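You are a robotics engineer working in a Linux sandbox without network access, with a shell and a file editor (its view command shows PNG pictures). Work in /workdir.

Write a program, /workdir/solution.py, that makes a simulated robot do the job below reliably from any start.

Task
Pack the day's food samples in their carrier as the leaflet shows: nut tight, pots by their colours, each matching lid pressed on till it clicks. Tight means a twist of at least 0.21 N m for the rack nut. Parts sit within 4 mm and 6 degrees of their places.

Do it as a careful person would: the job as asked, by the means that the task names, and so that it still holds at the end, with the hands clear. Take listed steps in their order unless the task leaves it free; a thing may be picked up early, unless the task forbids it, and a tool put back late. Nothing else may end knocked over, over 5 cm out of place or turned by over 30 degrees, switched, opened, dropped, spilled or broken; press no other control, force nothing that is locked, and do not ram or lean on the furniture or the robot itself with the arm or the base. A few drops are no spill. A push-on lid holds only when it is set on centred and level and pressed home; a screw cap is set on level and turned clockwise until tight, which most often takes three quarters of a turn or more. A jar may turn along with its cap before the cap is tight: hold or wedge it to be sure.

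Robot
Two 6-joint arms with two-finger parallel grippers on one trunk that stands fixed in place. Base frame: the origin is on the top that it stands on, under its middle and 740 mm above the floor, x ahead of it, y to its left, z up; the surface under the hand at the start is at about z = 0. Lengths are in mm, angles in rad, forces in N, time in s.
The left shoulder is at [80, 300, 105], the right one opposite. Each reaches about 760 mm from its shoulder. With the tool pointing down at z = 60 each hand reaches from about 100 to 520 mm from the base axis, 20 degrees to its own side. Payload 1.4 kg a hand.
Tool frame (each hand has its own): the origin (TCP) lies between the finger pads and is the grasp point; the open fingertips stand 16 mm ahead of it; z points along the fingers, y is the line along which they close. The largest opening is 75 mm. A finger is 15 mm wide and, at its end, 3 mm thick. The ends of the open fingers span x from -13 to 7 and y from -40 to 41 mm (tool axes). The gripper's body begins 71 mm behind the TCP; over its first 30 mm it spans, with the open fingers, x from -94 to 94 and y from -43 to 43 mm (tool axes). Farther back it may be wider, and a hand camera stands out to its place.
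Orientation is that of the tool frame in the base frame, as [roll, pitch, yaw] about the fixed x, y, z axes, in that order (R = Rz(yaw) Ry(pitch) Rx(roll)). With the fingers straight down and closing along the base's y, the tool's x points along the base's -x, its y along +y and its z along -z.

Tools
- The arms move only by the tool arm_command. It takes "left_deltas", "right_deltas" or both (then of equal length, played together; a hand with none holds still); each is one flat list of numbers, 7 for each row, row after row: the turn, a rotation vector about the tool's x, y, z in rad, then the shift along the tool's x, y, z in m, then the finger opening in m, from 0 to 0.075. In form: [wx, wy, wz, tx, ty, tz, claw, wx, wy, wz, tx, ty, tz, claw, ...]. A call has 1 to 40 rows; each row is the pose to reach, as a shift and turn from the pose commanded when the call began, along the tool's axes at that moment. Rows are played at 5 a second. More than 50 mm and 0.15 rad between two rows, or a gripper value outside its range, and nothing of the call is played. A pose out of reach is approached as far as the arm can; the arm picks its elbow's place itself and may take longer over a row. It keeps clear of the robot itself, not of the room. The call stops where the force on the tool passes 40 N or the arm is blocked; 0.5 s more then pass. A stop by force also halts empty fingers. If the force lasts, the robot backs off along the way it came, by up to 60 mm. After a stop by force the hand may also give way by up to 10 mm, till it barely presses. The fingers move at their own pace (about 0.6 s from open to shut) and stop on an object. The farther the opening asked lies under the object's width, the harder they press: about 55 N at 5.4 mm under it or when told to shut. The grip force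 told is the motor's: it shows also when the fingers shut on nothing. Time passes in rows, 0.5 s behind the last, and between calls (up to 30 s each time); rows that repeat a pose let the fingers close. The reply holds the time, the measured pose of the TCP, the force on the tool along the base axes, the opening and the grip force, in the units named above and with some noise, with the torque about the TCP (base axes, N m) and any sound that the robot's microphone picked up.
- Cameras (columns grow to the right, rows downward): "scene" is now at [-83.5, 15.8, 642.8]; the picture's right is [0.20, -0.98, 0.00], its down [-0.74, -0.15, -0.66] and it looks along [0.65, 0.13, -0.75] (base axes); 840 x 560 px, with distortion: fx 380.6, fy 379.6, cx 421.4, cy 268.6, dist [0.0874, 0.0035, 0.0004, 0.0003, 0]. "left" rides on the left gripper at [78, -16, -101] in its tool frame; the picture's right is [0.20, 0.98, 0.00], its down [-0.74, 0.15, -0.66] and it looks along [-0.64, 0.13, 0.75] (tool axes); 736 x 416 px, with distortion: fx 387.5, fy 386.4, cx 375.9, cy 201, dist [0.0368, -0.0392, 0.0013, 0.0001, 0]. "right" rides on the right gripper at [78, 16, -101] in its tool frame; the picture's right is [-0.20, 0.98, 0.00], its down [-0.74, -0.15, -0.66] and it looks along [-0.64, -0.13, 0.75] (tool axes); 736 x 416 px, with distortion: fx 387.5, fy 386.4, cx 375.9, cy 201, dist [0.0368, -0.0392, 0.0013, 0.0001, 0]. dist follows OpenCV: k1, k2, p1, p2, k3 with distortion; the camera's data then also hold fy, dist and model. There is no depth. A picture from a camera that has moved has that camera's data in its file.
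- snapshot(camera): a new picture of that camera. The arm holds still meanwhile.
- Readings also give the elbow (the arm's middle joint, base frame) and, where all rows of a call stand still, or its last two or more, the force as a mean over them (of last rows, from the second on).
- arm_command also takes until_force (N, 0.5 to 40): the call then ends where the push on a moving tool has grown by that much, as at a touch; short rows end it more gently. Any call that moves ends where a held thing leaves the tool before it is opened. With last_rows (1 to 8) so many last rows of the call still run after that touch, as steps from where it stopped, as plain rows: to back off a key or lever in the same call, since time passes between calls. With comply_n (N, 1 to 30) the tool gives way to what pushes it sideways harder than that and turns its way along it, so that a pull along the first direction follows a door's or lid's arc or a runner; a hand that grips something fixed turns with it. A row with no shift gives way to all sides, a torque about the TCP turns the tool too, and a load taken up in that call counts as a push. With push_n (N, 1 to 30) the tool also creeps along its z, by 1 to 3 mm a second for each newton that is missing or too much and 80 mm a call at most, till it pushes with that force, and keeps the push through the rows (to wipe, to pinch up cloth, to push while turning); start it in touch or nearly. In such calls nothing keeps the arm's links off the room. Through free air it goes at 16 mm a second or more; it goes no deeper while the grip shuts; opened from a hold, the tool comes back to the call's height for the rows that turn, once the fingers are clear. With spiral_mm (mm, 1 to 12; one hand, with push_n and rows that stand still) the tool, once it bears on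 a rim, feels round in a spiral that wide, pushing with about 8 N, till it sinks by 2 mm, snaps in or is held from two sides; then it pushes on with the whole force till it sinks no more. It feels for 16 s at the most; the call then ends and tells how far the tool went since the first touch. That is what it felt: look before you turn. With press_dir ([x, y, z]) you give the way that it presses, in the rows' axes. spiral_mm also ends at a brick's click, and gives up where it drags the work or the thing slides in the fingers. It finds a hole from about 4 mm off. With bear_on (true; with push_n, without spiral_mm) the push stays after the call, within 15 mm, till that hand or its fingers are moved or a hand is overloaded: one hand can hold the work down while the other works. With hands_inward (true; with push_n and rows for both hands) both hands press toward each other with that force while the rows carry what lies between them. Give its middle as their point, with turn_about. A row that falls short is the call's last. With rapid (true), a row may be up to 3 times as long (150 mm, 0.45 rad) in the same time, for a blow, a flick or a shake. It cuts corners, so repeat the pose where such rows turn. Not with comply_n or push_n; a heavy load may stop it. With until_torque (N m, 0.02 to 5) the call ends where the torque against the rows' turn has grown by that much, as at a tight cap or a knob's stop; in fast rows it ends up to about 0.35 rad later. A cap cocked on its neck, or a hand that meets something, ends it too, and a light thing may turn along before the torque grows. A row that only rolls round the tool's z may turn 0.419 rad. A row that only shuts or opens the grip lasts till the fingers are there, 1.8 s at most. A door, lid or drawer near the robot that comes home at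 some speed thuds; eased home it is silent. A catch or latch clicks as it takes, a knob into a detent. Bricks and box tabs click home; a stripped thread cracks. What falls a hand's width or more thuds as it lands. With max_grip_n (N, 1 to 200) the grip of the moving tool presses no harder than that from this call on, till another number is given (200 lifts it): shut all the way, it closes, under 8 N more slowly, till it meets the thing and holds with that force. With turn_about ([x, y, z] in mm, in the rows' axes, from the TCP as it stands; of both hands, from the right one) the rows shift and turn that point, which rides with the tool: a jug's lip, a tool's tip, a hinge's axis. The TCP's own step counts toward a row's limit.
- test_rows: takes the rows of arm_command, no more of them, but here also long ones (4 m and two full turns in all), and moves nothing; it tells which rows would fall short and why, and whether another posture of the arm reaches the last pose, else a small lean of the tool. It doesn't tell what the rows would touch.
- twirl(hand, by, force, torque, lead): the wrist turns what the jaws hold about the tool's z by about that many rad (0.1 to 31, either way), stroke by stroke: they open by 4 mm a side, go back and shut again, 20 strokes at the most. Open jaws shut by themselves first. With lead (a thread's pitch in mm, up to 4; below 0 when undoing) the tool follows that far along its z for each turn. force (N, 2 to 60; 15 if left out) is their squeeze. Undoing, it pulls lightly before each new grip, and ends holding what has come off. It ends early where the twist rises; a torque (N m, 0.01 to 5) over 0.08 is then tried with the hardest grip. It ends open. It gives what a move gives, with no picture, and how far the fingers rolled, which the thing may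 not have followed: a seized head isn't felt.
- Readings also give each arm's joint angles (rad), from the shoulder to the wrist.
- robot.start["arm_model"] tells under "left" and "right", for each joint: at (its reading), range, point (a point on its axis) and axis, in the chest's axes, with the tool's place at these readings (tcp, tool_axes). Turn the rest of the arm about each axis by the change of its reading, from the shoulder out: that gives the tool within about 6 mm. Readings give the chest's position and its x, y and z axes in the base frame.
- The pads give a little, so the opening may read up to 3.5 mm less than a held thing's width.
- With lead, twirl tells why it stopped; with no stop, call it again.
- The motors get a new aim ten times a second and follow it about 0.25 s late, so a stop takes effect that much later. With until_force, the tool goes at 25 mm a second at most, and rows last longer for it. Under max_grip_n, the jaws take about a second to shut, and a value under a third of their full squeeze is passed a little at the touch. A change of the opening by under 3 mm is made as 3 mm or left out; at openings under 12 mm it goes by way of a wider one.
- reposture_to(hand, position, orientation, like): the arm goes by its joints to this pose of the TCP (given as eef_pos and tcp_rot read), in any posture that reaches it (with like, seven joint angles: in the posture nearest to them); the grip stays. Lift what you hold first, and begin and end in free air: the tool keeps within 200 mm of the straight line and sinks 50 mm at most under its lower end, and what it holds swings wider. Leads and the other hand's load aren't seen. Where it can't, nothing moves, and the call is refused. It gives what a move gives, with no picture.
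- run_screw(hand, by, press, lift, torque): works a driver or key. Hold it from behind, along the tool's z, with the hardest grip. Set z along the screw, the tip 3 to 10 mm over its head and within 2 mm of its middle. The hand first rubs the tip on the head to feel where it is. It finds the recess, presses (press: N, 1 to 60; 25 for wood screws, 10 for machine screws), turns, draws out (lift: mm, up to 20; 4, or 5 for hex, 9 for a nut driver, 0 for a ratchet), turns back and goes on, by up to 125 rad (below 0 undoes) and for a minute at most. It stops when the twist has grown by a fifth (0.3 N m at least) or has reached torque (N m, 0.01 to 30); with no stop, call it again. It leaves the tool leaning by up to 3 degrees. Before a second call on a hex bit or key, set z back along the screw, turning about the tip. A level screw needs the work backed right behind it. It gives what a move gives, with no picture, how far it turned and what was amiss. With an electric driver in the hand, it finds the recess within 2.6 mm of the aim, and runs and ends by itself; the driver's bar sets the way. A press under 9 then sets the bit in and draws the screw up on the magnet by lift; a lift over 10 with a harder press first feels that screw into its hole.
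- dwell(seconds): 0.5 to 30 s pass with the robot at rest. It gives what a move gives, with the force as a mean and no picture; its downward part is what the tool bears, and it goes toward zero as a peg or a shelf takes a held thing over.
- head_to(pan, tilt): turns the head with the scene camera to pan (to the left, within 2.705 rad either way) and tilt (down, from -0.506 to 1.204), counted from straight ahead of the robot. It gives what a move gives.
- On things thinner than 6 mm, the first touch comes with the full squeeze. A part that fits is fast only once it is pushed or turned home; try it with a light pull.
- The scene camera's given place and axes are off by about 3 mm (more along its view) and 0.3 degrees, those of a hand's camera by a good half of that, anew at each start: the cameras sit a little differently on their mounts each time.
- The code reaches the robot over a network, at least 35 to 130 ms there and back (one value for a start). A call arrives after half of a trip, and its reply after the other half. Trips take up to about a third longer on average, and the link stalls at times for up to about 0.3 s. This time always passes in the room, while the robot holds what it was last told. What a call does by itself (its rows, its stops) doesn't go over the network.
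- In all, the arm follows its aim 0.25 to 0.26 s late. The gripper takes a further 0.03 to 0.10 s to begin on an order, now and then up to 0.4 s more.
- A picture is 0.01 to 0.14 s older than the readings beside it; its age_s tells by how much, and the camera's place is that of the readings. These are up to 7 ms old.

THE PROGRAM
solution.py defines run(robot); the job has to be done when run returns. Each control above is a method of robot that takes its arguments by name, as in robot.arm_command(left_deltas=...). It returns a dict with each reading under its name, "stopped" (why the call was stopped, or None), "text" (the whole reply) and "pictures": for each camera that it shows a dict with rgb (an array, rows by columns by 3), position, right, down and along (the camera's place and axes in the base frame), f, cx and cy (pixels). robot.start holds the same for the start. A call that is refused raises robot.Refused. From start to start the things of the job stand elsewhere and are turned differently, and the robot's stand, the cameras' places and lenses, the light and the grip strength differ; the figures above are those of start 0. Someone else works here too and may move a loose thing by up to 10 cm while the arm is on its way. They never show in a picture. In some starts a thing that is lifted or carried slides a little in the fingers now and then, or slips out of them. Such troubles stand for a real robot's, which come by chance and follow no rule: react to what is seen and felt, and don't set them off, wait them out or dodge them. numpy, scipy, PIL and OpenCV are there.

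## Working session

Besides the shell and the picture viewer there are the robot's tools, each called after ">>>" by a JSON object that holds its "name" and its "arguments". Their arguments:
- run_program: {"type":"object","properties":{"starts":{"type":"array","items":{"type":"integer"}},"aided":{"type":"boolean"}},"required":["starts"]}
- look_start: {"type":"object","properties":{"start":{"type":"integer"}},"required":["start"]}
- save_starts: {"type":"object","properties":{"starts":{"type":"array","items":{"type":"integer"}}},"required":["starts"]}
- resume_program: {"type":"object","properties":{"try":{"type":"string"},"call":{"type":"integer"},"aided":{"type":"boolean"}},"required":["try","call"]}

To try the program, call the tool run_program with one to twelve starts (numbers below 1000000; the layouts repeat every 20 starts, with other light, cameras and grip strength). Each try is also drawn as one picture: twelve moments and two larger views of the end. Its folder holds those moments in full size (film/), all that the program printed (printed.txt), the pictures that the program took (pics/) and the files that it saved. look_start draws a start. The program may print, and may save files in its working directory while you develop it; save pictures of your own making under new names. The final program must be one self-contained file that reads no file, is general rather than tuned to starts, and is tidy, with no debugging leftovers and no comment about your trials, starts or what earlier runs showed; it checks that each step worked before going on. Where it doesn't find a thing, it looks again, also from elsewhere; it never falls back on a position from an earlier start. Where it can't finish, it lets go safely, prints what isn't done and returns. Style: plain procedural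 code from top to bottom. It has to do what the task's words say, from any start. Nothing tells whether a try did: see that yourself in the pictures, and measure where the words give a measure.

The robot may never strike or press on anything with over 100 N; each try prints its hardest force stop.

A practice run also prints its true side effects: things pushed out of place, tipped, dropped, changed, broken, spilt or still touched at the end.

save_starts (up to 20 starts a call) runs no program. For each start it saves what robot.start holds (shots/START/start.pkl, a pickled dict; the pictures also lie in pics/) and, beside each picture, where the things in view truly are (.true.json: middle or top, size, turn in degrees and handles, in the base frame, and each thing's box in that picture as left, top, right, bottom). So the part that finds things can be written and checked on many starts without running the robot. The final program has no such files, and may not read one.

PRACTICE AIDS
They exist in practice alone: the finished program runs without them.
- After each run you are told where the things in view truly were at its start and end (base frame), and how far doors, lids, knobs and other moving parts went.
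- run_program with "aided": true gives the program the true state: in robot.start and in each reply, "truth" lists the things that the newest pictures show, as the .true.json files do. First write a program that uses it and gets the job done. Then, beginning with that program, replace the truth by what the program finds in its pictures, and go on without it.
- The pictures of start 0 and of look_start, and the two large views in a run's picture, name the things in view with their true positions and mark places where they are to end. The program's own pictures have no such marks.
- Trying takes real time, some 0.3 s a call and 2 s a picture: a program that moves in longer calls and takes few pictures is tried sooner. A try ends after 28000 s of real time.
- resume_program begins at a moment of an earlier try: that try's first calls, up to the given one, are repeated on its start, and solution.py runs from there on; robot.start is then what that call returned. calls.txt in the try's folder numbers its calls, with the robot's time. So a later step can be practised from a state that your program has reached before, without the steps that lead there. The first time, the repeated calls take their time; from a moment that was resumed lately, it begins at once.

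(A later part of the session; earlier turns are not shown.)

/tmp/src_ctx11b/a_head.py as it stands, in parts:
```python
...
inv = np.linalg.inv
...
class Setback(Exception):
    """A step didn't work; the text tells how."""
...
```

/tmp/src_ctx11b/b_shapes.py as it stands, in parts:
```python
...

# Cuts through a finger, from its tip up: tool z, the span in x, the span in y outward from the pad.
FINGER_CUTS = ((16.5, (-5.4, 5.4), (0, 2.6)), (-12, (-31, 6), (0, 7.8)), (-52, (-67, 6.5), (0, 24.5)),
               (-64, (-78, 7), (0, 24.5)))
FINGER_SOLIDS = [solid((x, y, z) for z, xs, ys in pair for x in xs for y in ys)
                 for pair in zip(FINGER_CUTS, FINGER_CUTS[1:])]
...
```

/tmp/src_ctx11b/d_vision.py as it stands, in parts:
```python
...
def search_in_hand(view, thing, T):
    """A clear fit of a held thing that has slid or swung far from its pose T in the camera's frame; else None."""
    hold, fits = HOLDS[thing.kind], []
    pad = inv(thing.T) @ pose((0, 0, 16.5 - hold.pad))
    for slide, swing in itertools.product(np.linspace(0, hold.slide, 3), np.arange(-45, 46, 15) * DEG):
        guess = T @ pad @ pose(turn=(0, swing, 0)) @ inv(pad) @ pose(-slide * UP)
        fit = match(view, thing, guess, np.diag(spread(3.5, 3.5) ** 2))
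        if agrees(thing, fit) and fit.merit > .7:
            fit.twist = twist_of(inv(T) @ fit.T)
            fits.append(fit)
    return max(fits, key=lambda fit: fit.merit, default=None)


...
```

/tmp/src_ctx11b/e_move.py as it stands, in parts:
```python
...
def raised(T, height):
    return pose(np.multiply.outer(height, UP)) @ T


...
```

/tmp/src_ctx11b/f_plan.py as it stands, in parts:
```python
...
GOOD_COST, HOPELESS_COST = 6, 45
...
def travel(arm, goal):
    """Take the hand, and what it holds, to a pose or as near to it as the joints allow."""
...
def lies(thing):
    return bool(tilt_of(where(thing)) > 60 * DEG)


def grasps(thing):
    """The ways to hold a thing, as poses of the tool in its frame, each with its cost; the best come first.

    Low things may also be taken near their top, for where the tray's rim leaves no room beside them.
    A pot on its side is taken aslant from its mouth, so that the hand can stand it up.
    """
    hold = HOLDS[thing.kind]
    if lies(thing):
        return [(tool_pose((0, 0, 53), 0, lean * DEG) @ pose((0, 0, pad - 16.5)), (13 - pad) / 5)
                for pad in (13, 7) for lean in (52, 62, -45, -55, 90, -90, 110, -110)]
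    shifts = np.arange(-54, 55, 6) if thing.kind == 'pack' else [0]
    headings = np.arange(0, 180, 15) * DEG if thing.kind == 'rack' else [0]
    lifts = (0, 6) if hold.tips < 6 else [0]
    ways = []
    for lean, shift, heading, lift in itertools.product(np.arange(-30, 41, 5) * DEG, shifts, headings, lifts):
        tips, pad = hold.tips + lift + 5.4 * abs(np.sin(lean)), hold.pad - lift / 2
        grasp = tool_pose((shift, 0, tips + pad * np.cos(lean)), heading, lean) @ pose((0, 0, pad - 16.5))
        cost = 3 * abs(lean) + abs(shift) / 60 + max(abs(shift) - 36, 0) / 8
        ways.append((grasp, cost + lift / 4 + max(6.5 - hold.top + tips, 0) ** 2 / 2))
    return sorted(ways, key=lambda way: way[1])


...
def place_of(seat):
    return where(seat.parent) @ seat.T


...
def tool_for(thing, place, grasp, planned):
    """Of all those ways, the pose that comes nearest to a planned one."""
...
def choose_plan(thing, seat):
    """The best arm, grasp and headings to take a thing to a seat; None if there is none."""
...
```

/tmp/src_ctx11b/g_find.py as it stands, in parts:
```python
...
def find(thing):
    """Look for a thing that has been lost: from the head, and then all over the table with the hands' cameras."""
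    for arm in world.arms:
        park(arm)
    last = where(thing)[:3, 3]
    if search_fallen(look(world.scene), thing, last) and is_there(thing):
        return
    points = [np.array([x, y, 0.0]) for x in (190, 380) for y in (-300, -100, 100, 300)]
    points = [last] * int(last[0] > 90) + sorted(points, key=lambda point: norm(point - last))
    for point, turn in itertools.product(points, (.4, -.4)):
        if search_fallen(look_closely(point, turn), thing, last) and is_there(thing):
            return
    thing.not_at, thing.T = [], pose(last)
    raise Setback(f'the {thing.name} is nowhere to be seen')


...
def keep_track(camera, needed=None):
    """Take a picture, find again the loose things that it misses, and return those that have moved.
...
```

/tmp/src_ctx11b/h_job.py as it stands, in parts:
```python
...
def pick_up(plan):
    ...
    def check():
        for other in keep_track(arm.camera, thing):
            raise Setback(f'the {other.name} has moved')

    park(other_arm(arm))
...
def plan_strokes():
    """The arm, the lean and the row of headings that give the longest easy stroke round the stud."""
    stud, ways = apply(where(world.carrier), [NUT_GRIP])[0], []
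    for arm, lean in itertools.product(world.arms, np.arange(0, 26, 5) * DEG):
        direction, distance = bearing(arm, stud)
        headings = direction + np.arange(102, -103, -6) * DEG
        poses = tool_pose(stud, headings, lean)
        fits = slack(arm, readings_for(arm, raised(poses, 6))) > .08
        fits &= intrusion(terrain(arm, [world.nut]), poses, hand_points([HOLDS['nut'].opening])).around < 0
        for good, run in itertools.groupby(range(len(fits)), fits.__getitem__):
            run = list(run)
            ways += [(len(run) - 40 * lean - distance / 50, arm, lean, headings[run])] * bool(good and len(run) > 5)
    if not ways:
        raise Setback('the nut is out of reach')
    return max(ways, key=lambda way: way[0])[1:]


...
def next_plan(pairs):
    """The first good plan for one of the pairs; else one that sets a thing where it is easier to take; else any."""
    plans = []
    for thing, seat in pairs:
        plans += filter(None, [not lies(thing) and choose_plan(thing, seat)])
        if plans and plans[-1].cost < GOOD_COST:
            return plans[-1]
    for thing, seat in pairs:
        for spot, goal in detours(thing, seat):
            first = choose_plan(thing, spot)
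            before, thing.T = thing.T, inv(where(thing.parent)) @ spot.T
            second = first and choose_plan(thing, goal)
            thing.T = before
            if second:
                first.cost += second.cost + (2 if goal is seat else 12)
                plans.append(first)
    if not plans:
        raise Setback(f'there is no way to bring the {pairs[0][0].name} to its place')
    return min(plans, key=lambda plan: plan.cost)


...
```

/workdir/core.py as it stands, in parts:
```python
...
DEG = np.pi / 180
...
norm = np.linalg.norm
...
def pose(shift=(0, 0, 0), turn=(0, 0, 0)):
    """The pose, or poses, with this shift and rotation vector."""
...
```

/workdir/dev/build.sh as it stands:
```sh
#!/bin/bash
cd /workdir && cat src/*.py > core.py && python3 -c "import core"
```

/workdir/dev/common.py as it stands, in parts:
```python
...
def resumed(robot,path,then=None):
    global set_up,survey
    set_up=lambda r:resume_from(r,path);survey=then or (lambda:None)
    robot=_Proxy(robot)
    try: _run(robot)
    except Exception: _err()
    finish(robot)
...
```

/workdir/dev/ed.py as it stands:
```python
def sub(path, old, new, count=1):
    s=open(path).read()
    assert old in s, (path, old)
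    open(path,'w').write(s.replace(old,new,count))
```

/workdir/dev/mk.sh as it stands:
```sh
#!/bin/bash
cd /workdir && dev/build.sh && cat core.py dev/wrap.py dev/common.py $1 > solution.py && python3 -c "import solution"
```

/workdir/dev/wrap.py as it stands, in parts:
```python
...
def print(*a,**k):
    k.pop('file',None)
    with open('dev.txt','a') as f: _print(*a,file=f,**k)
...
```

```bash
cd /workdir && cat > dev/x17.py <<'E'

def set_down(arm,seat,planned):
    if seat.parent is None: travel(arm,raised(tool_for(arm.held,place_of(seat),inv(arm.held.T),planned),70))
    raise Setback('forced failure')
def run(robot): resumed(robot,'/workdir/runs/042_start56/state_242.pkl')
E
dev/mk.sh dev/x17.py
```

```text
(no output)
```

>>> {"name": "resume_program", "arguments": {"try": "042_start56", "call": 242, "aided": true}}

```text
start 56: the program ran to its end; ended at 751 s after 30 calls; force stops 0; side effects: none; picture: runs/043_start56/film.png
truly, at the start (base frame, mm): sample carrier middle [233.0, 27.0, 53.0], turned -95.0 degrees; cold pack middle [203.0, 270.0, 15.0], turned -90.0 degrees; cold pack middle [275.0, 270.0, 15.0], turned -90.0 degrees; pot rack middle [385.0, 270.0, 33.0], turned -90.0 degrees; lentil sample pot middle [340.0, -300.0, 37.0], turned -90.0 degrees; omelette sample pot middle [210.0, -220.0, 37.0], turned -90.0 degrees; salad sample pot middle [340.0, -220.0, 37.0], turned -90.0 degrees; custard sample pot middle [210.0, -300.0, 37.0], turned -90.0 degrees; rack nut middle [210.0, -155.0, 11.0], turned -90.0 degrees; red pot lid middle [275.0, -180.0, 10.0], turned -90.0 degrees; blue pot lid middle [432.0, -174.0, 10.0], turned -54.0 degrees; green pot lid middle [410.0, -300.0, 10.0], turned -90.0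 degrees; yellow pot lid middle [275.0, -265.0, 10.0], turned -90.0 degrees; cold pack tray middle [315.0, 270.0, 6.0], turned -90.0 degrees; sample pot tray middle [315.0, -230.0, 5.0], turned -90.0 degrees; teal t-shirt middle [407.0, 509.0, 48.0], its own corners (two of the hem, then the upper outer ends) [[416.0, 415.0, 8.0], [389.0, 519.0, 6.0], [536.0, 428.0, 16.0], [348.0, 440.0, 5.0]], the middle of its top edge [440.0, 619.0, 9.0], 12% lying open
truly, at the end (base frame, mm): sample carrier middle [233.0, 27.0, 53.0], turned -96.0 degrees; cold pack middle [194.0, 30.0, 21.0], turned -95.0 degrees; cold pack middle [273.0, 24.0, 21.0], turned -96.0 degrees; pot rack middle [233.0, 26.0, 71.0], turned -96.0 degrees; lentil sample pot middle [340.0, -300.0, 37.0], turned -90.0 degrees; omelette sample pot middle [210.0, -220.0, 37.0], turned -90.0 degrees; salad sample pot middle [340.0, -220.0, 37.0], turned -90.0 degrees; custard sample pot middle [210.0, -300.0, 37.0], turned -90.0 degrees; rack nut middle [233.0, 27.0, 98.0], turned -114.0 degrees; red pot lid middle [275.0, -180.0, 10.0], turned -90.0 degrees; blue pot lid middle [432.0, -174.0, 10.0], turned -54.0 degrees; green pot lid middle [410.0, -300.0, 10.0], turned -90.0 degrees; yellow pot lid middle [275.0, -265.0, 10.0], turned -90.0 degrees; red napkin middle [273.0, -495.0, 25.0], its own corners [[220.0, -403.0, 6.0], [220.0, -548.0, 7.0], [300.0, -587.0, 49.0], [334.0, -407.0, 6.0]], 35% lying open; cane basket middle [245.0, -478.0, 20.0], turned -90.0 degrees; teal t-shirt middle [407.0, 509.0, 48.0], its own corners (two of the hem, then the upper outer ends) [[416.0, 415.0, 8.0], [389.0, 519.0, 6.0], [536.0, 428.0, 16.0], [348.0, 440.0, 5.0]], the middle of its top edge [440.0, 619.0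, 9.0], 12% lying open
```

```bash
cd /workdir && grep -v "look\|rehearse" runs/043_start56/dev.txt | tail -12 | cut -c1-120; python3 - <<'E'
import sys; sys.path.insert(0,'dev')
from ed import sub
sub('src/b_shapes.py','''# Cuts through a finger, from its tip up: tool z, the span in x, the span in y outward from the pad.
FINGER_CUTS = ((16.5, (-5.4, 5.4), (0, 2.6)), (-12, (-31, 6), (0, 7.8)), (-52, (-67, 6.5), (0, 24.5)),
''','''# Cuts through a finger, from its tip up: tool z, the span in x, the span in y outward from the pad.
FINGERTIP = 16.5
FINGER_CUTS = ((FINGERTIP, (-5.4, 5.4), (0, 2.6)), (-12, (-31, 6), (0, 7.8)), (-52, (-67, 6.5), (0, 24.5)),
''')
sub('src/d_vision.py','pose((0, 0, 16.5 - hold.pad))','pose((0, 0, FINGERTIP - hold.pad))')
sub('src/f_plan.py','lean * DEG) @ pose((0, 0, pad - 16.5))','lean * DEG) @ pose((0, 0, pad - FINGERTIP))')
sub('src/f_plan.py','heading, lean) @ pose((0, 0, pad - 16.5))','heading, lean) @ pose((0, 0, pad - FINGERTIP))')
sub('src/h_job.py','''        for other in keep_track(arm.camera, thing):
            raise Setback(f'the {other.name} has moved')
''','''        moved = keep_track(arm.camera, thing)
        if moved:
            raise Setback(f'the {moved[0].name} has moved')
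''')
sub('src/h_job.py','''            ways += [(len(run) - 40 * lean - distance / 50, arm, lean, headings[run])] * bool(good and len(run) > 5)
''','''            if good and len(run) > 5:
                ways.append((len(run) - 40 * lean - distance / 50, arm, lean, headings[run]))
''')
sub('src/h_job.py','''        plans += filter(None, [not lies(thing) and choose_plan(thing, seat)])
        if plans and plans[-1].cost < GOOD_COST:
            return plans[-1]
''','''        plan = None if lies(thing) else choose_plan(thing, seat)
        if plan and plan.cost < GOOD_COST:
            return plan
        if plan:
            plans.append(plan)
''')
sub('src/g_find.py','''    points = [last] * int(last[0] > 90) + sorted(points, key=lambda point: norm(point - last))
''','''    if last[0] > 90:
        points.append(last)
    points.sort(key=lambda point: norm(point - last))
''')
E
dev/build.sh; awk 'length>120{print FILENAME": "FNR": "length}' src/*.py; python3 -m pyflakes core.py 2>&1 | head; python3 - <<'E'
import ast,re,collections
s=open('/workdir/core.py').read();t=ast.parse(s)
names=[n.name for n in ast.walk(t) if isinstance(n,ast.FunctionDef)]+[x.id for n in t.body if isinstance(n,ast.Assign) for g in n.targets for x in ast.walk(g) if isinstance(x,ast.Name)]
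print([n for n in names if len(re.findall(r'\b'+n+r'\b',s))<2], [n for n,c in collections.Counter(n.name for n in t.body if isinstance(n,ast.FunctionDef)).items() if c>1])
attrs=collections.Counter(n.attr for n in ast.walk(t) if isinstance(n,ast.Attribute) and isinstance(n.ctx,ast.Load))
print({n.attr for n in ast.walk(t) if isinstance(n,ast.Attribute) and isinstance(n.ctx,ast.Store)}-set(attrs))
print({k.arg for n in ast.walk(t) if isinstance(n,ast.Call) and getattr(n.func,'id','') in('Record','add_frame') for k in n.keywords if k.arg}-set(attrs))
E
```

```text
PLAN red pot right open 62 lean 10 shift -0 z53 pick r279 h  -6 put r428 h  -3 cost 0.8 tip 2 top 157 
  gripped 44.3
== checkpoint 252 gripped t=711 cpu 4
forced failure
forced failure
forced failure
forced failure
forced failure
  lower_in left 4.0 off [0.9 0.2 4. ]
  placed [361.3  98.7 -27.9] tilt 0.1 NOT SEATED red pot: true [340.0, -300.0] z[4.0, 70.0] yaw -90.0 tilt 0
Not done: the pots, the lids
END calls 272 t 751.2 cpu 6
python3.13: No module named pyflakes
[] []
set()
set()
```

```bash
cd /workdir && dev/mk.sh dev/x0.py && cp -r src /tmp/src_ctx11c
```

```text
(no output)
```

>>> {"name": "run_program", "arguments": {"starts": [60,61,63,65,66,69,70,71,72,73,75,79], "aided": true}}

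```text
start 60: the program ran to its end; ended at 1125 s after 426 calls; force stops 0; side effects: none; picture: runs/044_start60/film.png
truly, at the start (base frame, mm): sample carrier middle [282.0, 60.0, 53.0], turned -82.0 degrees; cold pack middle [253.0, 309.0, 15.0], turned -92.0 degrees; cold pack middle [325.0, 306.0, 15.0], turned -92.0 degrees; pot rack middle [441.0, 311.0, 33.0], turned 85.0 degrees; lentil sample pot middle [381.0, -260.0, 37.0], turned -92.0 degrees; omelette sample pot middle [254.0, -176.0, 37.0], turned -92.0 degrees; salad sample pot middle [384.0, -180.0, 37.0], turned -92.0 degrees; custard sample pot middle [251.0, -256.0, 37.0], turned -92.0 degrees; rack nut middle [237.0, -108.0, 11.0], turned -100.0 degrees; red pot lid middle [320.0, -138.0, 10.0], turned -92.0 degrees; blue pot lid middle [455.0, -133.0, 10.0], turned -92.0 degrees; green pot lid middle [451.0, -263.0, 10.0], turned -92.0 degrees; yellow pot lid middle [317.0, -223.0, 10.0], turned -92.0 degrees; cold pack tray middle [365.0, 305.0, 6.0], turned -92.0 degrees; sample pot tray middle [358.0, -189.0, 5.0], turned -92.0 degrees; red napkin middle [323.0, -445.0, 25.0], its own corners [[270.0, -353.0, 6.0], [270.0, -498.0, 7.0], [350.0, -537.0, 49.0], [384.0, -357.0, 6.0]], 35% lying open
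truly, at the end (base frame, mm): sample carrier middle [282.0, 60.0, 53.0], turned -82.0 degrees; cold pack middle [242.0, 55.0, 21.0], turned -82.0 degrees; cold pack middle [322.0, 66.0, 21.0], turned 98.0 degrees; pot rack middle [282.0, 60.0, 71.0], turned 98.0 degrees; lentil sample pot middle [316.0, 113.0, 65.0], turned -27.0 degrees; omelette sample pot middle [328.0, 19.0, 65.0], turned -118.0 degrees; salad sample pot middle [235.0, 101.0, 65.0], turned -17.0 degrees; custard sample pot middle [249.0, 10.0, 65.0], turned -53.0 degrees; rack nut middle [282.0, 60.0, 98.0], turned -178.0 degrees; red pot lid middle [316.0, 113.0, 97.0], turned -68.0 degrees; blue pot lid middle [328.0, 19.0, 97.0], turned -72.0 degrees; green pot lid middle [235.0, 101.0, 97.0], turned 36.0 degrees; yellow pot lid middle [249.0, 10.0, 97.0], turned -55.0 degrees; red napkin middle [323.0, -445.0, 25.0], its own corners [[270.0, -353.0, 6.0], [270.0, -498.0, 7.0], [350.0, -537.0, 49.0], [384.0, -357.0, 6.0]], 35% lying open; cane basket middle [295.0, -428.0, 20.0], turned -90.0 degrees; teal t-shirt middle [457.0, 559.0, 48.0], its own corners (two of the hem, then the upper outer ends) [[466.0, 465.0, 8.0], [439.0, 569.0, 6.0], [586.0, 478.0, 16.0], [398.0, 490.0, 5.0]], the middle of its top edge [490.0, 669.0, 9.0], 12% lying open

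start 61: the program ran to its end; ended at 68 s after 18 calls; force stops 0; side effects: none; picture: runs/044_start61/film.png
truly, at the start (base frame, mm): sample carrier middle [279.0, 32.0, 53.0], turned -84.0 degrees; cold pack middle [171.0, 272.0, 15.0], turned -90.0 degrees; cold pack middle [243.0, 272.0, 15.0], turned -90.0 degrees; pot rack middle [353.0, 271.0, 33.0], turned -90.0 degrees; lentil sample pot middle [333.0, -289.0, 37.0], turned -88.0 degrees; omelette sample pot middle [200.0, -215.0, 37.0], turned -88.0 degrees; salad sample pot middle [330.0, -209.0, 37.0], turned -88.0 degrees; custard sample pot middle [203.0, -295.0, 37.0], turned -88.0 degrees; rack nut middle [212.0, -159.0, 11.0], turned 38.0 degrees; red pot lid middle [291.0, -143.0, 10.0], turned 170.0 degrees; blue pot lid middle [397.0, -156.0, 10.0], turned -88.0 degrees; green pot lid middle [420.0, -254.0, 10.0], turned 82.0 degrees; yellow pot lid middle [267.0, -257.0, 10.0], turned -88.0 degrees; cold pack tray middle [283.0, 271.0, 6.0], turned -90.0 degrees; sample pot tray middle [305.0, -220.0, 5.0], turned -88.0 degrees; teal t-shirt middle [407.0, 509.0, 48.0], its own corners (two of the hem, then the upper outer ends) [[416.0, 415.0, 8.0], [389.0, 519.0, 6.0], [536.0, 428.0, 16.0], [348.0, 440.0, 5.0]], the middle of its top edge [440.0, 619.0, 9.0], 12% lying open
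truly, at the end (base frame, mm): sample carrier middle [279.0, 32.0, 53.0], turned -84.0 degrees; cold pack middle [171.0, 272.0, 15.0], turned -90.0 degrees; cold pack middle [243.0, 272.0, 15.0], turned -90.0 degrees; pot rack middle [353.0, 271.0, 33.0], turned -90.0 degrees; lentil sample pot middle [333.0, -289.0, 37.0], turned -88.0 degrees; omelette sample pot middle [200.0, -215.0, 37.0], turned -88.0 degrees; salad sample pot middle [330.0, -209.0, 37.0], turned -88.0 degrees; custard sample pot middle [203.0, -295.0, 37.0], turned -88.0 degrees; rack nut middle [212.0, -159.0, 11.0], turned 38.0 degrees; red pot lid middle [291.0, -143.0, 10.0], turned 170.0 degrees; blue pot lid middle [397.0, -156.0, 10.0], turned -88.0 degrees; green pot lid middle [420.0, -254.0, 10.0], turned 82.0 degrees; yellow pot lid middle [267.0, -257.0, 10.0], turned -88.0 degrees; red napkin middle [273.0, -495.0, 25.0], its own corners [[220.0, -403.0, 6.0], [220.0, -548.0, 7.0], [300.0, -587.0, 49.0], [334.0, -407.0, 6.0]], 35% lying open; cane basket middle [245.0, -478.0, 20.0], turned -90.0 degrees; teal t-shirt middle [407.0, 509.0, 48.0], its own corners (two of the hem, then the upper outer ends) [[416.0, 415.0, 8.0], [389.0, 519.0, 6.0], [536.0, 428.0, 16.0], [348.0, 440.0, 5.0]], the middle of its top edge [440.0, 619.0, 9.0], 12% lying open

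start 63: the program ran to its end; ended at 1128 s after 424 calls; force stops 0; side effects: none; picture: runs/044_start63/film.png
truly, at the start (base frame, mm): sample carrier middle [235.0, 13.0, 53.0], turned 0.0 degrees; cold pack middle [203.0, 260.0, 15.0], turned -94.0 degrees; cold pack middle [275.0, 255.0, 15.0], turned -94.0 degrees; pot rack middle [385.0, 247.0, 33.0], turned -94.0 degrees; lentil sample pot middle [331.0, -302.0, 37.0], turned -96.0 degrees; omelette sample pot middle [211.0, -208.0, 37.0], turned -96.0 degrees; salad sample pot middle [340.0, -223.0, 37.0], turned -96.0 degrees; custard sample pot middle [202.0, -288.0, 37.0], turned -96.0 degrees; rack nut middle [218.0, -144.0, 11.0], turned -96.0 degrees; red pot lid middle [280.0, -176.0, 10.0], turned -96.0 degrees; blue pot lid middle [415.0, -181.0, 10.0], turned -96.0 degrees; green pot lid middle [420.0, -251.0, 10.0], turned 79.0 degrees; yellow pot lid middle [270.0, -260.0, 10.0], turned -96.0 degrees; cold pack tray middle [315.0, 252.0, 6.0], turned -94.0 degrees; sample pot tray middle [314.0, -230.0, 5.0], turned -96.0 degrees; teal t-shirt middle [407.0, 509.0, 48.0], its own corners (two of the hem, then the upper outer ends) [[416.0, 415.0, 8.0], [389.0, 519.0, 6.0], [536.0, 428.0, 16.0], [348.0, 440.0, 5.0]], the middle of its top edge [440.0, 619.0, 9.0], 12% lying open
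truly, at the end (base frame, mm): sample carrier middle [235.0, 14.0, 53.0], turned 0.0 degrees; cold pack middle [235.0, -26.0, 21.0], turned 0.0 degrees; cold pack middle [235.0, 52.0, 21.0], turned 0.0 degrees; pot rack middle [234.0, 13.0, 71.0], turned 180.0 degrees; lentil sample pot middle [188.0, 53.0, 65.0], turned -13.0 degrees; omelette sample pot middle [280.0, 52.0, 65.0], turned -58.0 degrees; salad sample pot middle [189.0, -26.0, 65.0], turned -71.0 degrees; custard sample pot middle [280.0, -27.0, 65.0], turned -105.0 degrees; rack nut middle [235.0, 14.0, 98.0], turned -105.0 degrees; red pot lid middle [188.0, 53.0, 97.0], turned -34.0 degrees; blue pot lid middle [280.0, 52.0, 97.0], turned -145.0 degrees; green pot lid middle [189.0, -26.0, 97.0], turned 149.0 degrees; yellow pot lid middle [280.0, -27.0, 97.0], turned -27.0 degrees; red napkin middle [273.0, -495.0, 25.0], its own corners [[220.0, -403.0, 6.0], [220.0, -548.0, 7.0], [300.0, -587.0, 49.0], [334.0, -407.0, 6.0]], 35% lying open; cane basket middle [245.0, -478.0, 20.0], turned -90.0 degrees; teal t-shirt middle [407.0, 509.0, 48.0], its own corners (two of the hem, then the upper outer ends) [[416.0, 415.0, 8.0], [389.0, 519.0, 6.0], [536.0, 428.0, 16.0], [348.0, 440.0, 5.0]], the middle of its top edge [440.0, 619.0, 9.0], 12% lying open

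start 65: the program ran to its end; ended at 1164 s after 449 calls; force stops 0; side effects: none; picture: runs/044_start65/film.png
truly, at the start (base frame, mm): sample carrier middle [258.0, 10.0, 53.0], turned -96.0 degrees; cold pack middle [186.0, 266.0, 15.0], turned -94.0 degrees; cold pack middle [258.0, 261.0, 15.0], turned -94.0 degrees; pot rack middle [367.0, 254.0, 33.0], turned -94.0 degrees; lentil sample pot middle [340.0, -300.0, 37.0], turned -90.0 degrees; omelette sample pot middle [210.0, -220.0, 37.0], turned -90.0 degrees; salad sample pot middle [340.0, -220.0, 37.0], turned -90.0 degrees; custard sample pot middle [210.0, -300.0, 37.0], turned -90.0 degrees; rack nut middle [210.0, -155.0, 11.0], turned -90.0 degrees; red pot lid middle [275.0, -180.0, 10.0], turned -90.0 degrees; blue pot lid middle [410.0, -170.0, 10.0], turned -90.0 degrees; green pot lid middle [410.0, -300.0, 10.0], turned -90.0 degrees; yellow pot lid middle [275.0, -265.0, 10.0], turned -90.0 degrees; cold pack tray middle [298.0, 259.0, 6.0], turned -94.0 degrees; sample pot tray middle [315.0, -230.0, 5.0], turned -90.0 degrees; teal t-shirt middle [407.0, 509.0, 48.0], its own corners (two of the hem, then the upper outer ends) [[416.0, 415.0, 8.0], [389.0, 519.0, 6.0], [536.0, 428.0, 16.0], [348.0, 440.0, 5.0]], the middle of its top edge [440.0, 619.0, 9.0], 12% lying open
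truly, at the end (base frame, mm): sample carrier middle [258.0, 10.0, 53.0], turned -96.0 degrees; cold pack middle [217.0, 13.0, 21.0], turned -96.0 degrees; cold pack middle [298.0, 6.0, 21.0], turned -96.0 degrees; pot rack middle [257.0, 10.0, 71.0], turned -96.0 degrees; lentil sample pot middle [301.0, 51.0, 65.0], turned -30.0 degrees; omelette sample pot middle [293.0, -41.0, 65.0], turned -171.0 degrees; salad sample pot middle [222.0, 61.0, 65.0], turned -33.0 degrees; custard sample pot middle [213.0, -31.0, 65.0], turned -32.0 degrees; rack nut middle [258.0, 10.0, 98.0], turned -127.0 degrees; red pot lid middle [301.0, 51.0, 97.0], turned -69.0 degrees; blue pot lid middle [293.0, -41.0, 97.0], turned -112.0 degrees; green pot lid middle [222.0, 61.0, 97.0], turned 31.0 degrees; yellow pot lid middle [213.0, -31.0, 97.0], turned -35.0 degrees; red napkin middle [273.0, -495.0, 25.0], its own corners [[220.0, -403.0, 6.0], [220.0, -548.0, 7.0], [300.0, -587.0, 49.0], [334.0, -407.0, 6.0]], 35% lying open; cane basket middle [245.0, -478.0, 20.0], turned -90.0 degrees; teal t-shirt middle [407.0, 509.0, 48.0], its own corners (two of the hem, then the upper outer ends) [[416.0, 415.0, 8.0], [389.0, 519.0, 6.0], [536.0, 428.0, 16.0], [348.0, 440.0, 5.0]], the middle of its top edge [440.0, 619.0, 9.0], 12% lying open

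start 66: the program ran to its end; ended at 1163 s after 450 calls; force stops 0; side effects: none; picture: runs/044_start66/film.png
truly, at the start (base frame, mm): sample carrier middle [298.0, 24.0, 53.0], turned 170.0 degrees; cold pack middle [203.0, 270.0, 15.0], turned -90.0 degrees; cold pack middle [275.0, 270.0, 15.0], turned -90.0 degrees; pot rack middle [385.0, 270.0, 33.0], turned -90.0 degrees; lentil sample pot middle [340.0, -290.0, 37.0], turned -87.0 degrees; omelette sample pot middle [206.0, -218.0, 37.0], turned -87.0 degrees; salad sample pot middle [336.0, -210.0, 37.0], turned -87.0 degrees; custard sample pot middle [211.0, -297.0, 37.0], turned -87.0 degrees; rack nut middle [203.0, -153.0, 11.0], turned -87.0 degrees; red pot lid middle [269.0, -174.0, 10.0], turned -87.0 degrees; blue pot lid middle [426.0, -187.0, 10.0], turned 83.0 degrees; green pot lid middle [410.0, -286.0, 10.0], turned -87.0 degrees; yellow pot lid middle [274.0, -259.0, 10.0], turned -87.0 degrees; cold pack tray middle [315.0, 270.0, 6.0], turned -90.0 degrees; sample pot tray middle [312.0, -222.0, 5.0], turned -87.0 degrees; teal t-shirt middle [407.0, 509.0, 48.0], its own corners (two of the hem, then the upper outer ends) [[416.0, 415.0, 8.0], [389.0, 519.0, 6.0], [536.0, 428.0, 16.0], [348.0, 440.0, 5.0]], the middle of its top edge [440.0, 619.0, 9.0], 12% lying open
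truly, at the end (base frame, mm): sample carrier middle [237.0, 11.0, 53.0], turned 170.0 degrees; cold pack middle [229.0, -29.0, 21.0], turned -10.0 degrees; cold pack middle [244.0, 49.0, 21.0], turned -10.0 degrees; pot rack middle [237.0, 10.0, 71.0], turned 170.0 degrees; lentil sample pot middle [277.0, -36.0, 65.0], turned -90.0 degrees; omelette sample pot middle [186.0, -20.0, 65.0], turned -72.0 degrees; salad sample pot middle [290.0, 41.0, 65.0], turned -43.0 degrees; custard sample pot middle [198.0, 57.0, 65.0], turned 13.0 degrees; rack nut middle [237.0, 11.0, 98.0], turned -136.0 degrees; red pot lid middle [277.0, -36.0, 97.0], turned -51.0 degrees; blue pot lid middle [186.0, -20.0, 97.0], turned 144.0 degrees; green pot lid middle [290.0, 41.0, 97.0], turned 1.0 degrees; yellow pot lid middle [198.0, 57.0, 97.0], turned -33.0 degrees; red napkin middle [273.0, -495.0, 25.0], its own corners [[220.0, -403.0, 6.0], [220.0, -548.0, 7.0], [300.0, -587.0, 49.0], [334.0, -407.0, 6.0]], 35% lying open; cane basket middle [245.0, -478.0, 20.0], turned -90.0 degrees; teal t-shirt middle [407.0, 509.0, 48.0], its own corners (two of the hem, then the upper outer ends) [[416.0, 415.0, 8.0], [389.0, 519.0, 6.0], [536.0, 428.0, 16.0], [348.0, 440.0, 5.0]], the middle of its top edge [440.0, 619.0, 9.0], 12% lying open

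start 69: the program ran to its end; ended at 1145 s after 448 calls; force stops 0; side effects: none; picture: runs/044_start69/film.png
truly, at the start (base frame, mm): sample carrier middle [276.0, 4.0, 53.0], turned -86.0 degrees; cold pack middle [195.0, 254.0, 15.0], turned -93.0 degrees; cold pack middle [267.0, 251.0, 15.0], turned -93.0 degrees; pot rack middle [377.0, 245.0, 33.0], turned -93.0 degrees; lentil sample pot middle [340.0, -300.0, 37.0], turned -90.0 degrees; omelette sample pot middle [210.0, -220.0, 37.0], turned -90.0 degrees; salad sample pot middle [340.0, -220.0, 37.0], turned -90.0 degrees; custard sample pot middle [210.0, -300.0, 37.0], turned -90.0 degrees; rack nut middle [207.0, -137.0, 11.0], turned -32.0 degrees; red pot lid middle [275.0, -180.0, 10.0], turned -90.0 degrees; blue pot lid middle [424.0, -193.0, 10.0], turned 22.0 degrees; green pot lid middle [410.0, -300.0, 10.0], turned -90.0 degrees; yellow pot lid middle [275.0, -265.0, 10.0], turned -90.0 degrees; cold pack tray middle [307.0, 249.0, 6.0], turned -93.0 degrees; sample pot tray middle [315.0, -230.0, 5.0], turned -90.0 degrees; teal t-shirt middle [407.0, 509.0, 48.0], its own corners (two of the hem, then the upper outer ends) [[416.0, 415.0, 8.0], [389.0, 519.0, 6.0], [536.0, 428.0, 16.0], [348.0, 440.0, 5.0]], the middle of its top edge [440.0, 619.0, 9.0], 12% lying open
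truly, at the end (base frame, mm): sample carrier middle [276.0, 4.0, 53.0], turned -86.0 degrees; cold pack middle [237.0, 1.0, 21.0], turned -86.0 degrees; cold pack middle [315.0, 7.0, 21.0], turned -86.0 degrees; pot rack middle [277.0, 3.0, 71.0], turned -86.0 degrees; lentil sample pot middle [313.0, 51.0, 65.0], turned 9.0 degrees; omelette sample pot middle [319.0, -41.0, 65.0], turned 21.0 degrees; salad sample pot middle [234.0, 47.0, 65.0], turned 56.0 degrees; custard sample pot middle [240.0, -45.0, 65.0], turned -12.0 degrees; rack nut middle [276.0, 4.0, 98.0], turned -22.0 degrees; red pot lid middle [313.0, 51.0, 97.0], turned -58.0 degrees; blue pot lid middle [319.0, -41.0, 97.0], turned 79.0 degrees; green pot lid middle [234.0, 47.0, 97.0], turned 41.0 degrees; yellow pot lid middle [240.0, -45.0, 97.0], turned -39.0 degrees; red napkin middle [273.0, -495.0, 25.0], its own corners [[220.0, -403.0, 6.0], [220.0, -548.0, 7.0], [300.0, -587.0, 49.0], [334.0, -407.0, 6.0]], 35% lying open; cane basket middle [245.0, -478.0, 20.0], turned -90.0 degrees; teal t-shirt middle [407.0, 509.0, 48.0], its own corners (two of the hem, then the upper outer ends) [[416.0, 415.0, 8.0], [389.0, 519.0, 6.0], [536.0, 428.0, 16.0], [348.0, 440.0, 5.0]], the middle of its top edge [440.0, 619.0, 9.0], 12% lying open

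start 70: the program ran to its end; ended at 1197 s after 455 calls; force stops 0; side effects: none; picture: runs/044_start70/film.png
truly, at the start (base frame, mm): sample carrier middle [245.0, 7.0, 53.0], turned -87.0 degrees; cold pack middle [203.0, 270.0, 15.0], turned -90.0 degrees; cold pack middle [275.0, 270.0, 15.0], turned -90.0 degrees; pot rack middle [385.0, 270.0, 33.0], turned -90.0 degrees; lentil sample pot middle [340.0, -300.0, 37.0], turned -90.0 degrees; omelette sample pot middle [210.0, -220.0, 37.0], turned -90.0 degrees; salad sample pot middle [340.0, -220.0, 37.0], turned -90.0 degrees; custard sample pot middle [210.0, -300.0, 37.0], turned -90.0 degrees; rack nut middle [193.0, -154.0, 11.0], turned 8.0 degrees; red pot lid middle [275.0, -180.0, 10.0], turned -90.0 degrees; blue pot lid middle [418.0, -197.0, 10.0], turned 17.0 degrees; green pot lid middle [410.0, -300.0, 10.0], turned -90.0 degrees; yellow pot lid middle [275.0, -265.0, 10.0], turned -90.0 degrees; cold pack tray middle [315.0, 270.0, 6.0], turned -90.0 degrees; sample pot tray middle [315.0, -230.0, 5.0], turned -90.0 degrees; teal t-shirt middle [407.0, 509.0, 48.0], its own corners (two of the hem, then the upper outer ends) [[416.0, 415.0, 8.0], [389.0, 519.0, 6.0], [536.0, 428.0, 16.0], [348.0, 440.0, 5.0]], the middle of its top edge [440.0, 619.0, 9.0], 12% lying open
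truly, at the end (base frame, mm): sample carrier middle [245.0, 7.0, 53.0], turned -87.0 degrees; cold pack middle [206.0, 4.0, 21.0], turned -86.0 degrees; cold pack middle [285.0, 9.0, 21.0], turned -86.0 degrees; pot rack middle [245.0, 6.0, 71.0], turned -87.0 degrees; lentil sample pot middle [282.0, 54.0, 65.0], turned -25.0 degrees; omelette sample pot middle [288.0, -37.0, 65.0], turned -137.0 degrees; salad sample pot middle [203.0, 49.0, 65.0], turned -12.0 degrees; custard sample pot middle [208.0, -43.0, 65.0], turned -69.0 degrees; rack nut middle [246.0, 7.0, 98.0], turned -118.0 degrees; red pot lid middle [282.0, 54.0, 97.0], turned -66.0 degrees; blue pot lid middle [288.0, -37.0, 97.0], turned 62.0 degrees; green pot lid middle [203.0, 49.0, 97.0], turned -2.0 degrees; yellow pot lid middle [208.0, -43.0, 97.0], turned -30.0 degrees; red napkin middle [273.0, -495.0, 25.0], its own corners [[220.0, -403.0, 6.0], [220.0, -548.0, 7.0], [300.0, -587.0, 49.0], [334.0, -407.0, 6.0]], 35% lying open; cane basket middle [245.0, -478.0, 20.0], turned -90.0 degrees; teal t-shirt middle [407.0, 509.0, 48.0], its own corners (two of the hem, then the upper outer ends) [[416.0, 415.0, 8.0], [389.0, 519.0, 6.0], [536.0, 428.0, 16.0], [348.0, 440.0, 5.0]], the middle of its top edge [440.0, 619.0, 9.0], 12% lying open

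start 71: the program ran to its end; ended at 1387 s after 491 calls; force stops 0; side effects: none; picture: runs/044_start71/film.png
truly, at the start (base frame, mm): sample carrier middle [299.0, 122.0, 53.0], turned 89.0 degrees; cold pack middle [248.0, 368.0, 15.0], turned -88.0 degrees; cold pack middle [320.0, 370.0, 15.0], turned -88.0 degrees; pot rack middle [430.0, 374.0, 33.0], turned -88.0 degrees; lentil sample pot middle [375.0, -189.0, 37.0], turned -88.0 degrees; omelette sample pot middle [243.0, -114.0, 37.0], turned -88.0 degrees; salad sample pot middle [373.0, -109.0, 37.0], turned -88.0 degrees; custard sample pot middle [246.0, -194.0, 37.0], turned -88.0 degrees; rack nut middle [229.0, -59.0, 11.0], turned 3.0 degrees; red pot lid middle [306.0, -71.0, 10.0], turned -88.0 degrees; blue pot lid middle [441.0, -56.0, 10.0], turned -88.0 degrees; green pot lid middle [445.0, -186.0, 10.0], turned -88.0 degrees; yellow pot lid middle [309.0, -156.0, 10.0], turned -88.0 degrees; cold pack tray middle [360.0, 372.0, 6.0], turned -88.0 degrees; red napkin middle [323.0, -395.0, 25.0], its own corners [[270.0, -303.0, 6.0], [270.0, -448.0, 7.0], [350.0, -487.0, 49.0], [384.0, -307.0, 6.0]], 35% lying open; cane basket middle [295.0, -378.0, 20.0], turned -90.0 degrees
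truly, at the end (base frame, mm): sample carrier middle [299.0, 122.0, 53.0], turned 89.0 degrees; cold pack middle [258.0, 122.0, 21.0], turned -91.0 degrees; cold pack middle [338.0, 121.0, 21.0], turned 89.0 degrees; pot rack middle [299.0, 122.0, 71.0], turned -91.0 degrees; lentil sample pot middle [257.0, 75.0, 65.0], turned -46.0 degrees; omelette sample pot middle [261.0, 168.0, 65.0], turned -67.0 degrees; salad sample pot middle [338.0, 75.0, 65.0], turned -18.0 degrees; custard sample pot middle [339.0, 168.0, 65.0], turned -9.0 degrees; rack nut middle [299.0, 122.0, 98.0], turned -142.0 degrees; red pot lid middle [257.0, 75.0, 97.0], turned -79.0 degrees; blue pot lid middle [261.0, 168.0, 97.0], turned -136.0 degrees; green pot lid middle [338.0, 75.0, 97.0], turned 36.0 degrees; yellow pot lid middle [339.0, 168.0, 97.0], turned -91.0 degrees; red napkin middle [323.0, -395.0, 25.0], its own corners [[270.0, -303.0, 6.0], [270.0, -448.0, 7.0], [350.0, -487.0, 49.0], [384.0, -307.0, 6.0]], 35% lying open; cane basket middle [295.0, -378.0, 20.0], turned -90.0 degrees; cold pack tray middle [360.0, 372.0, 6.0], turned -88.0 degrees

start 72: the program ran to its end; ended at 735 s after 266 calls; force stops 0; side effects: none; picture: runs/044_start72/film.png
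truly, at the start (base frame, mm): sample carrier middle [327.0, 125.0, 53.0], turned -90.0 degrees; cold pack middle [244.0, 369.0, 15.0], turned -91.0 degrees; cold pack middle [316.0, 368.0, 15.0], turned -91.0 degrees; pot rack middle [426.0, 366.0, 33.0], turned -91.0 degrees; lentil sample pot middle [390.0, -200.0, 37.0], turned -90.0 degrees; omelette sample pot middle [260.0, -120.0, 37.0], turned -90.0 degrees; salad sample pot middle [390.0, -120.0, 37.0], turned -90.0 degrees; custard sample pot middle [260.0, -200.0, 37.0], turned -90.0 degrees; rack nut middle [260.0, -55.0, 11.0], turned -90.0 degrees; red pot lid middle [325.0, -80.0, 10.0], turned -90.0 degrees; blue pot lid middle [406.0, -49.0, 10.0], turned 150.0 degrees; green pot lid middle [481.0, -151.0, 10.0], turned -61.0 degrees; yellow pot lid middle [325.0, -165.0, 10.0], turned -90.0 degrees; cold pack tray middle [356.0, 367.0, 6.0], turned -91.0 degrees; red napkin middle [323.0, -395.0, 25.0], its own corners [[270.0, -303.0, 6.0], [270.0, -448.0, 7.0], [350.0, -487.0, 49.0], [384.0, -307.0, 6.0]], 35% lying open; cane basket middle [295.0, -378.0, 20.0], turned -90.0 degrees
truly, at the end (base frame, mm): sample carrier middle [327.0, 125.0, 53.0], turned -90.0 degrees; cold pack middle [288.0, 124.0, 21.0], turned -90.0 degrees; cold pack middle [367.0, 124.0, 21.0], turned 90.0 degrees; pot rack middle [327.0, 124.0, 71.0], turned -90.0 degrees; lentil sample pot middle [368.0, 171.0, 65.0], turned -61.0 degrees; omelette sample pot middle [260.0, -120.0, 37.0], turned -90.0 degrees; salad sample pot middle [390.0, -120.0, 37.0], turned -90.0 degrees; custard sample pot middle [260.0, -200.0, 37.0], turned -90.0 degrees; rack nut middle [327.0, 125.0, 98.0], turned 176.0 degrees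; red pot lid middle [325.0, -80.0, 10.0], turned -90.0 degrees; blue pot lid middle [406.0, -49.0, 10.0], turned 150.0 degrees; green pot lid middle [481.0, -151.0, 10.0], turned -61.0 degrees; yellow pot lid middle [325.0, -165.0, 10.0], turned -90.0 degrees; cold pack tray middle [356.0, 367.0, 6.0], turned -91.0 degrees; leaflet middle [635.0, 120.0, 133.0], turned -90.0 degrees; teal t-shirt middle [457.0, 609.0, 48.0], its own corners (two of the hem, then the upper outer ends) [[466.0, 515.0, 8.0], [439.0, 619.0, 6.0], [586.0, 528.0, 16.0], [398.0, 540.0, 5.0]], the middle of its top edge [490.0, 719.0, 9.0], 12% lying open
ugh_twist(view, thing, T, edges, cov)
  File "solution.py", line 698, in rough_twist
    values, vectors = np.linalg.eigh(cov)
                      ~~~~~~~~~~~~~~^^^^^
    w, vt = gufunc(a, signature=signature)
            ~~~~~~^^^^^^^^^^^^^^^^^^^^^^^^
    raise LinAlgError("Eigenvalues did not converge")
numpy.linalg.LinAlgError: Eigenvalues did not converge

start 73: the program ran to its end; ended at 1185 s after 456 calls; force stops 0; side effects: none; picture: runs/044_start73/film.png
truly, at the start (base frame, mm): sample carrier middle [263.0, -19.0, 53.0], turned 98.0 degrees; cold pack middle [153.0, 220.0, 15.0], turned -90.0 degrees; cold pack middle [225.0, 220.0, 15.0], turned -90.0 degrees; pot rack middle [335.0, 220.0, 33.0], turned -90.0 degrees; lentil sample pot middle [290.0, -350.0, 37.0], turned -90.0 degrees; omelette sample pot middle [160.0, -270.0, 37.0], turned -90.0 degrees; salad sample pot middle [290.0, -270.0, 37.0], turned -90.0 degrees; rack nut middle [160.0, -205.0, 11.0], turned -90.0 degrees; red pot lid middle [225.0, -230.0, 10.0], turned -90.0 degrees; blue pot lid middle [370.0, -198.0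, 10.0], turned 1.0 degrees; green pot lid middle [360.0, -350.0, 10.0], turned -90.0 degrees; yellow pot lid middle [225.0, -315.0, 10.0], turned -90.0 degrees; sample pot tray middle [265.0, -280.0, 5.0], turned -90.0 degrees; teal t-shirt middle [357.0, 459.0, 48.0], its own corners (two of the hem, then the upper outer ends) [[366.0, 365.0, 8.0], [339.0, 469.0, 6.0], [486.0, 378.0, 16.0], [298.0, 390.0, 5.0]], the middle of its top edge [390.0, 569.0, 9.0], 12% lying open; cold pack tray middle [265.0, 220.0, 6.0], turned -90.0 degrees; laundry basket middle [380.0, 467.0, 43.0], turned -90.0 degrees
truly, at the end (base frame, mm): sample carrier middle [263.0, -19.0, 53.0], turned 98.0 degrees; cold pack middle [223.0, -24.0, 21.0], turned -82.0 degrees; cold pack middle [302.0, -15.0, 21.0], turned -82.0 degrees; pot rack middle [263.0, -20.0, 71.0], turned -82.0 degrees; lentil sample pot middle [230.0, -70.0, 65.0], turned -23.0 degrees; omelette sample pot middle [219.0, 21.0, 65.0], turned 86.0 degrees; salad sample pot middle [308.0, -60.0, 65.0], turned 6.0 degrees; custard sample pot middle [296.0, 30.0, 65.0], turned 32.0 degrees; rack nut middle [263.0, -19.0, 98.0], turned -165.0 degrees; red pot lid middle [230.0, -70.0, 97.0], turned -57.0 degrees; blue pot lid middle [219.0, 21.0, 97.0], turned 26.0 degrees; green pot lid middle [308.0, -60.0, 97.0], turned -127.0 degrees; yellow pot lid middle [296.0, 30.0, 97.0], turned -7.0 degrees; red napkin middle [223.0, -545.0, 25.0], its own corners [[170.0, -453.0, 6.0], [170.0, -598.0, 7.0], [250.0, -637.0, 49.0], [284.0, -457.0, 6.0]], 35% lying open; cane basket middle [195.0, -528.0, 20.0], turned -90.0 degrees; teal t-shirt middle [357.0, 459.0, 48.0], its own corners (two of the hem, then the upper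 outer ends) [[366.0, 365.0, 8.0], [339.0, 469.0, 6.0], [486.0, 378.0, 16.0], [298.0, 390.0, 5.0]], the middle of its top edge [390.0, 569.0, 9.0], 12% lying open

start 75: the program ran to its end; ended at 1218 s after 464 calls; force stops 0; side effects: none; picture: runs/044_start75/film.png
truly, at the start (base frame, mm): sample carrier middle [381.0, 19.0, 53.0], turned -178.0 degrees; cold pack middle [231.0, 268.0, 15.0], turned -88.0 degrees; cold pack middle [303.0, 270.0, 15.0], turned -88.0 degrees; pot rack middle [413.0, 275.0, 33.0], turned -88.0 degrees; lentil sample pot middle [382.0, -288.0, 37.0], turned -85.0 degrees; omelette sample pot middle [245.0, -219.0, 37.0], turned -85.0 degrees; salad sample pot middle [375.0, -208.0, 37.0], turned -85.0 degrees; custard sample pot middle [252.0, -299.0, 37.0], turned -85.0 degrees; rack nut middle [240.0, -154.0, 11.0], turned -85.0 degrees; red pot lid middle [307.0, -174.0, 10.0], turned -85.0 degrees; blue pot lid middle [440.0, -152.0, 10.0], turned -85.0 degrees; green pot lid middle [452.0, -281.0, 10.0], turned -85.0 degrees; yellow pot lid middle [314.0, -258.0, 10.0], turned -85.0 degrees; cold pack tray middle [343.0, 272.0, 6.0], turned -88.0 degrees; sample pot tray middle [351.0, -220.0, 5.0], turned -85.0 degrees; teal t-shirt middle [457.0, 509.0, 48.0], its own corners (two of the hem, then the upper outer ends) [[466.0, 415.0, 8.0], [439.0, 519.0, 6.0], [586.0, 428.0, 16.0], [398.0, 440.0, 5.0]], the middle of its top edge [490.0, 619.0, 9.0], 12% lying open
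truly, at the end (base frame, mm): sample carrier middle [381.0, 20.0, 53.0], turned -178.0 degrees; cold pack middle [383.0, -21.0, 21.0], turned 2.0 degrees; cold pack middle [379.0, 61.0, 21.0], turned 2.0 degrees; pot rack middle [381.0, 19.0, 71.0], turned -179.0 degrees; lentil sample pot middle [427.0, -20.0, 65.0], turned -77.0 degrees; omelette sample pot middle [337.0, -21.0, 65.0], turned -52.0 degrees; salad sample pot middle [425.0, 59.0, 65.0], turned -55.0 degrees; custard sample pot middle [333.0, 58.0, 65.0], turned -3.0 degrees; rack nut middle [381.0, 20.0, 98.0], turned -148.0 degrees; red pot lid middle [427.0, -20.0, 97.0], turned -74.0 degrees; blue pot lid middle [337.0, -21.0, 97.0], turned -12.0 degrees; green pot lid middle [425.0, 59.0, 97.0], turned 23.0 degrees; yellow pot lid middle [333.0, 58.0, 97.0], turned -38.0 degrees; red napkin middle [323.0, -495.0, 25.0], its own corners [[270.0, -403.0, 6.0], [270.0, -548.0, 7.0], [350.0, -587.0, 49.0], [384.0, -407.0, 6.0]], 35% lying open; cane basket middle [295.0, -478.0, 20.0], turned -90.0 degrees; teal t-shirt middle [457.0, 509.0, 48.0], its own corners (two of the hem, then the upper outer ends) [[466.0, 415.0, 8.0], [439.0, 519.0, 6.0], [586.0, 428.0, 16.0], [398.0, 440.0, 5.0]], the middle of its top edge [490.0, 619.0, 9.0], 12% lying open

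start 79: the program ran to its end; ended at 1206 s after 459 calls; force stops 0; side effects: none; picture: runs/044_start79/film.png
truly, at the start (base frame, mm): sample carrier middle [255.0, -27.0, 53.0], turned -160.0 degrees; cold pack middle [153.0, 244.0, 15.0], turned -90.0 degrees; cold pack middle [225.0, 220.0, 15.0], turned -90.0 degrees; pot rack middle [335.0, 220.0, 33.0], turned -90.0 degrees; lentil sample pot middle [290.0, -350.0, 37.0], turned -90.0 degrees; omelette sample pot middle [160.0, -270.0, 37.0], turned -90.0 degrees; salad sample pot middle [290.0, -270.0, 37.0], turned -90.0 degrees; custard sample pot middle [160.0, -350.0, 37.0], turned -90.0 degrees; rack nut middle [160.0, -205.0, 11.0], turned -90.0 degrees; red pot lid middle [225.0, -230.0, 10.0], turned -90.0 degrees; blue pot lid middle [360.0, -220.0, 10.0], turned -90.0 degrees; green pot lid middle [360.0, -350.0, 10.0], turned -90.0 degrees; yellow pot lid middle [225.0, -315.0, 10.0], turned -90.0 degrees; sample pot tray middle [265.0, -280.0, 5.0], turned -90.0 degrees; teal t-shirt middle [357.0, 459.0, 48.0], its own corners (two of the hem, then the upper outer ends) [[366.0, 365.0, 8.0], [339.0, 469.0, 6.0], [486.0, 378.0, 16.0], [298.0, 390.0, 5.0]], the middle of its top edge [390.0, 569.0, 9.0], 12% lying open; cold pack tray middle [265.0, 220.0, 6.0], turned -90.0 degrees
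truly, at the end (base frame, mm): sample carrier middle [255.0, -27.0, 53.0], turned -160.0 degrees; cold pack middle [241.0, 11.0, 21.0], turned -160.0 degrees; cold pack middle [268.0, -66.0, 21.0], turned -161.0 degrees; pot rack middle [254.0, -27.0, 71.0], turned -160.0 degrees; lentil sample pot middle [311.0, -50.0, 65.0], turned -42.0 degrees; omelette sample pot middle [226.0, -80.0, 65.0], turned -135.0 degrees; salad sample pot middle [283.0, 25.0, 65.0], turned -33.0 degrees; custard sample pot middle [199.0, -6.0, 65.0], turned -46.0 degrees; rack nut middle [255.0, -27.0, 98.0], turned -168.0 degrees; red pot lid middle [311.0, -50.0, 97.0], turned -48.0 degrees; blue pot lid middle [226.0, -80.0, 97.0], turned -45.0 degrees; green pot lid middle [283.0, 25.0, 97.0], turned 45.0 degrees; yellow pot lid middle [199.0, -6.0, 97.0], turned -2.0 degrees; red napkin middle [223.0, -545.0, 25.0], its own corners [[170.0, -453.0, 6.0], [170.0, -598.0, 7.0], [250.0, -637.0, 49.0], [284.0, -457.0, 6.0]], 35% lying open; cane basket middle [195.0, -528.0, 20.0], turned -90.0 degrees; teal t-shirt middle [357.0, 459.0, 48.0], its own corners (two of the hem, then the upper outer ends) [[366.0, 365.0, 8.0], [339.0, 469.0, 6.0], [486.0, 378.0, 16.0], [298.0, 390.0, 5.0]], the middle of its top edge [390.0, 569.0, 9.0], 12% lying open
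```

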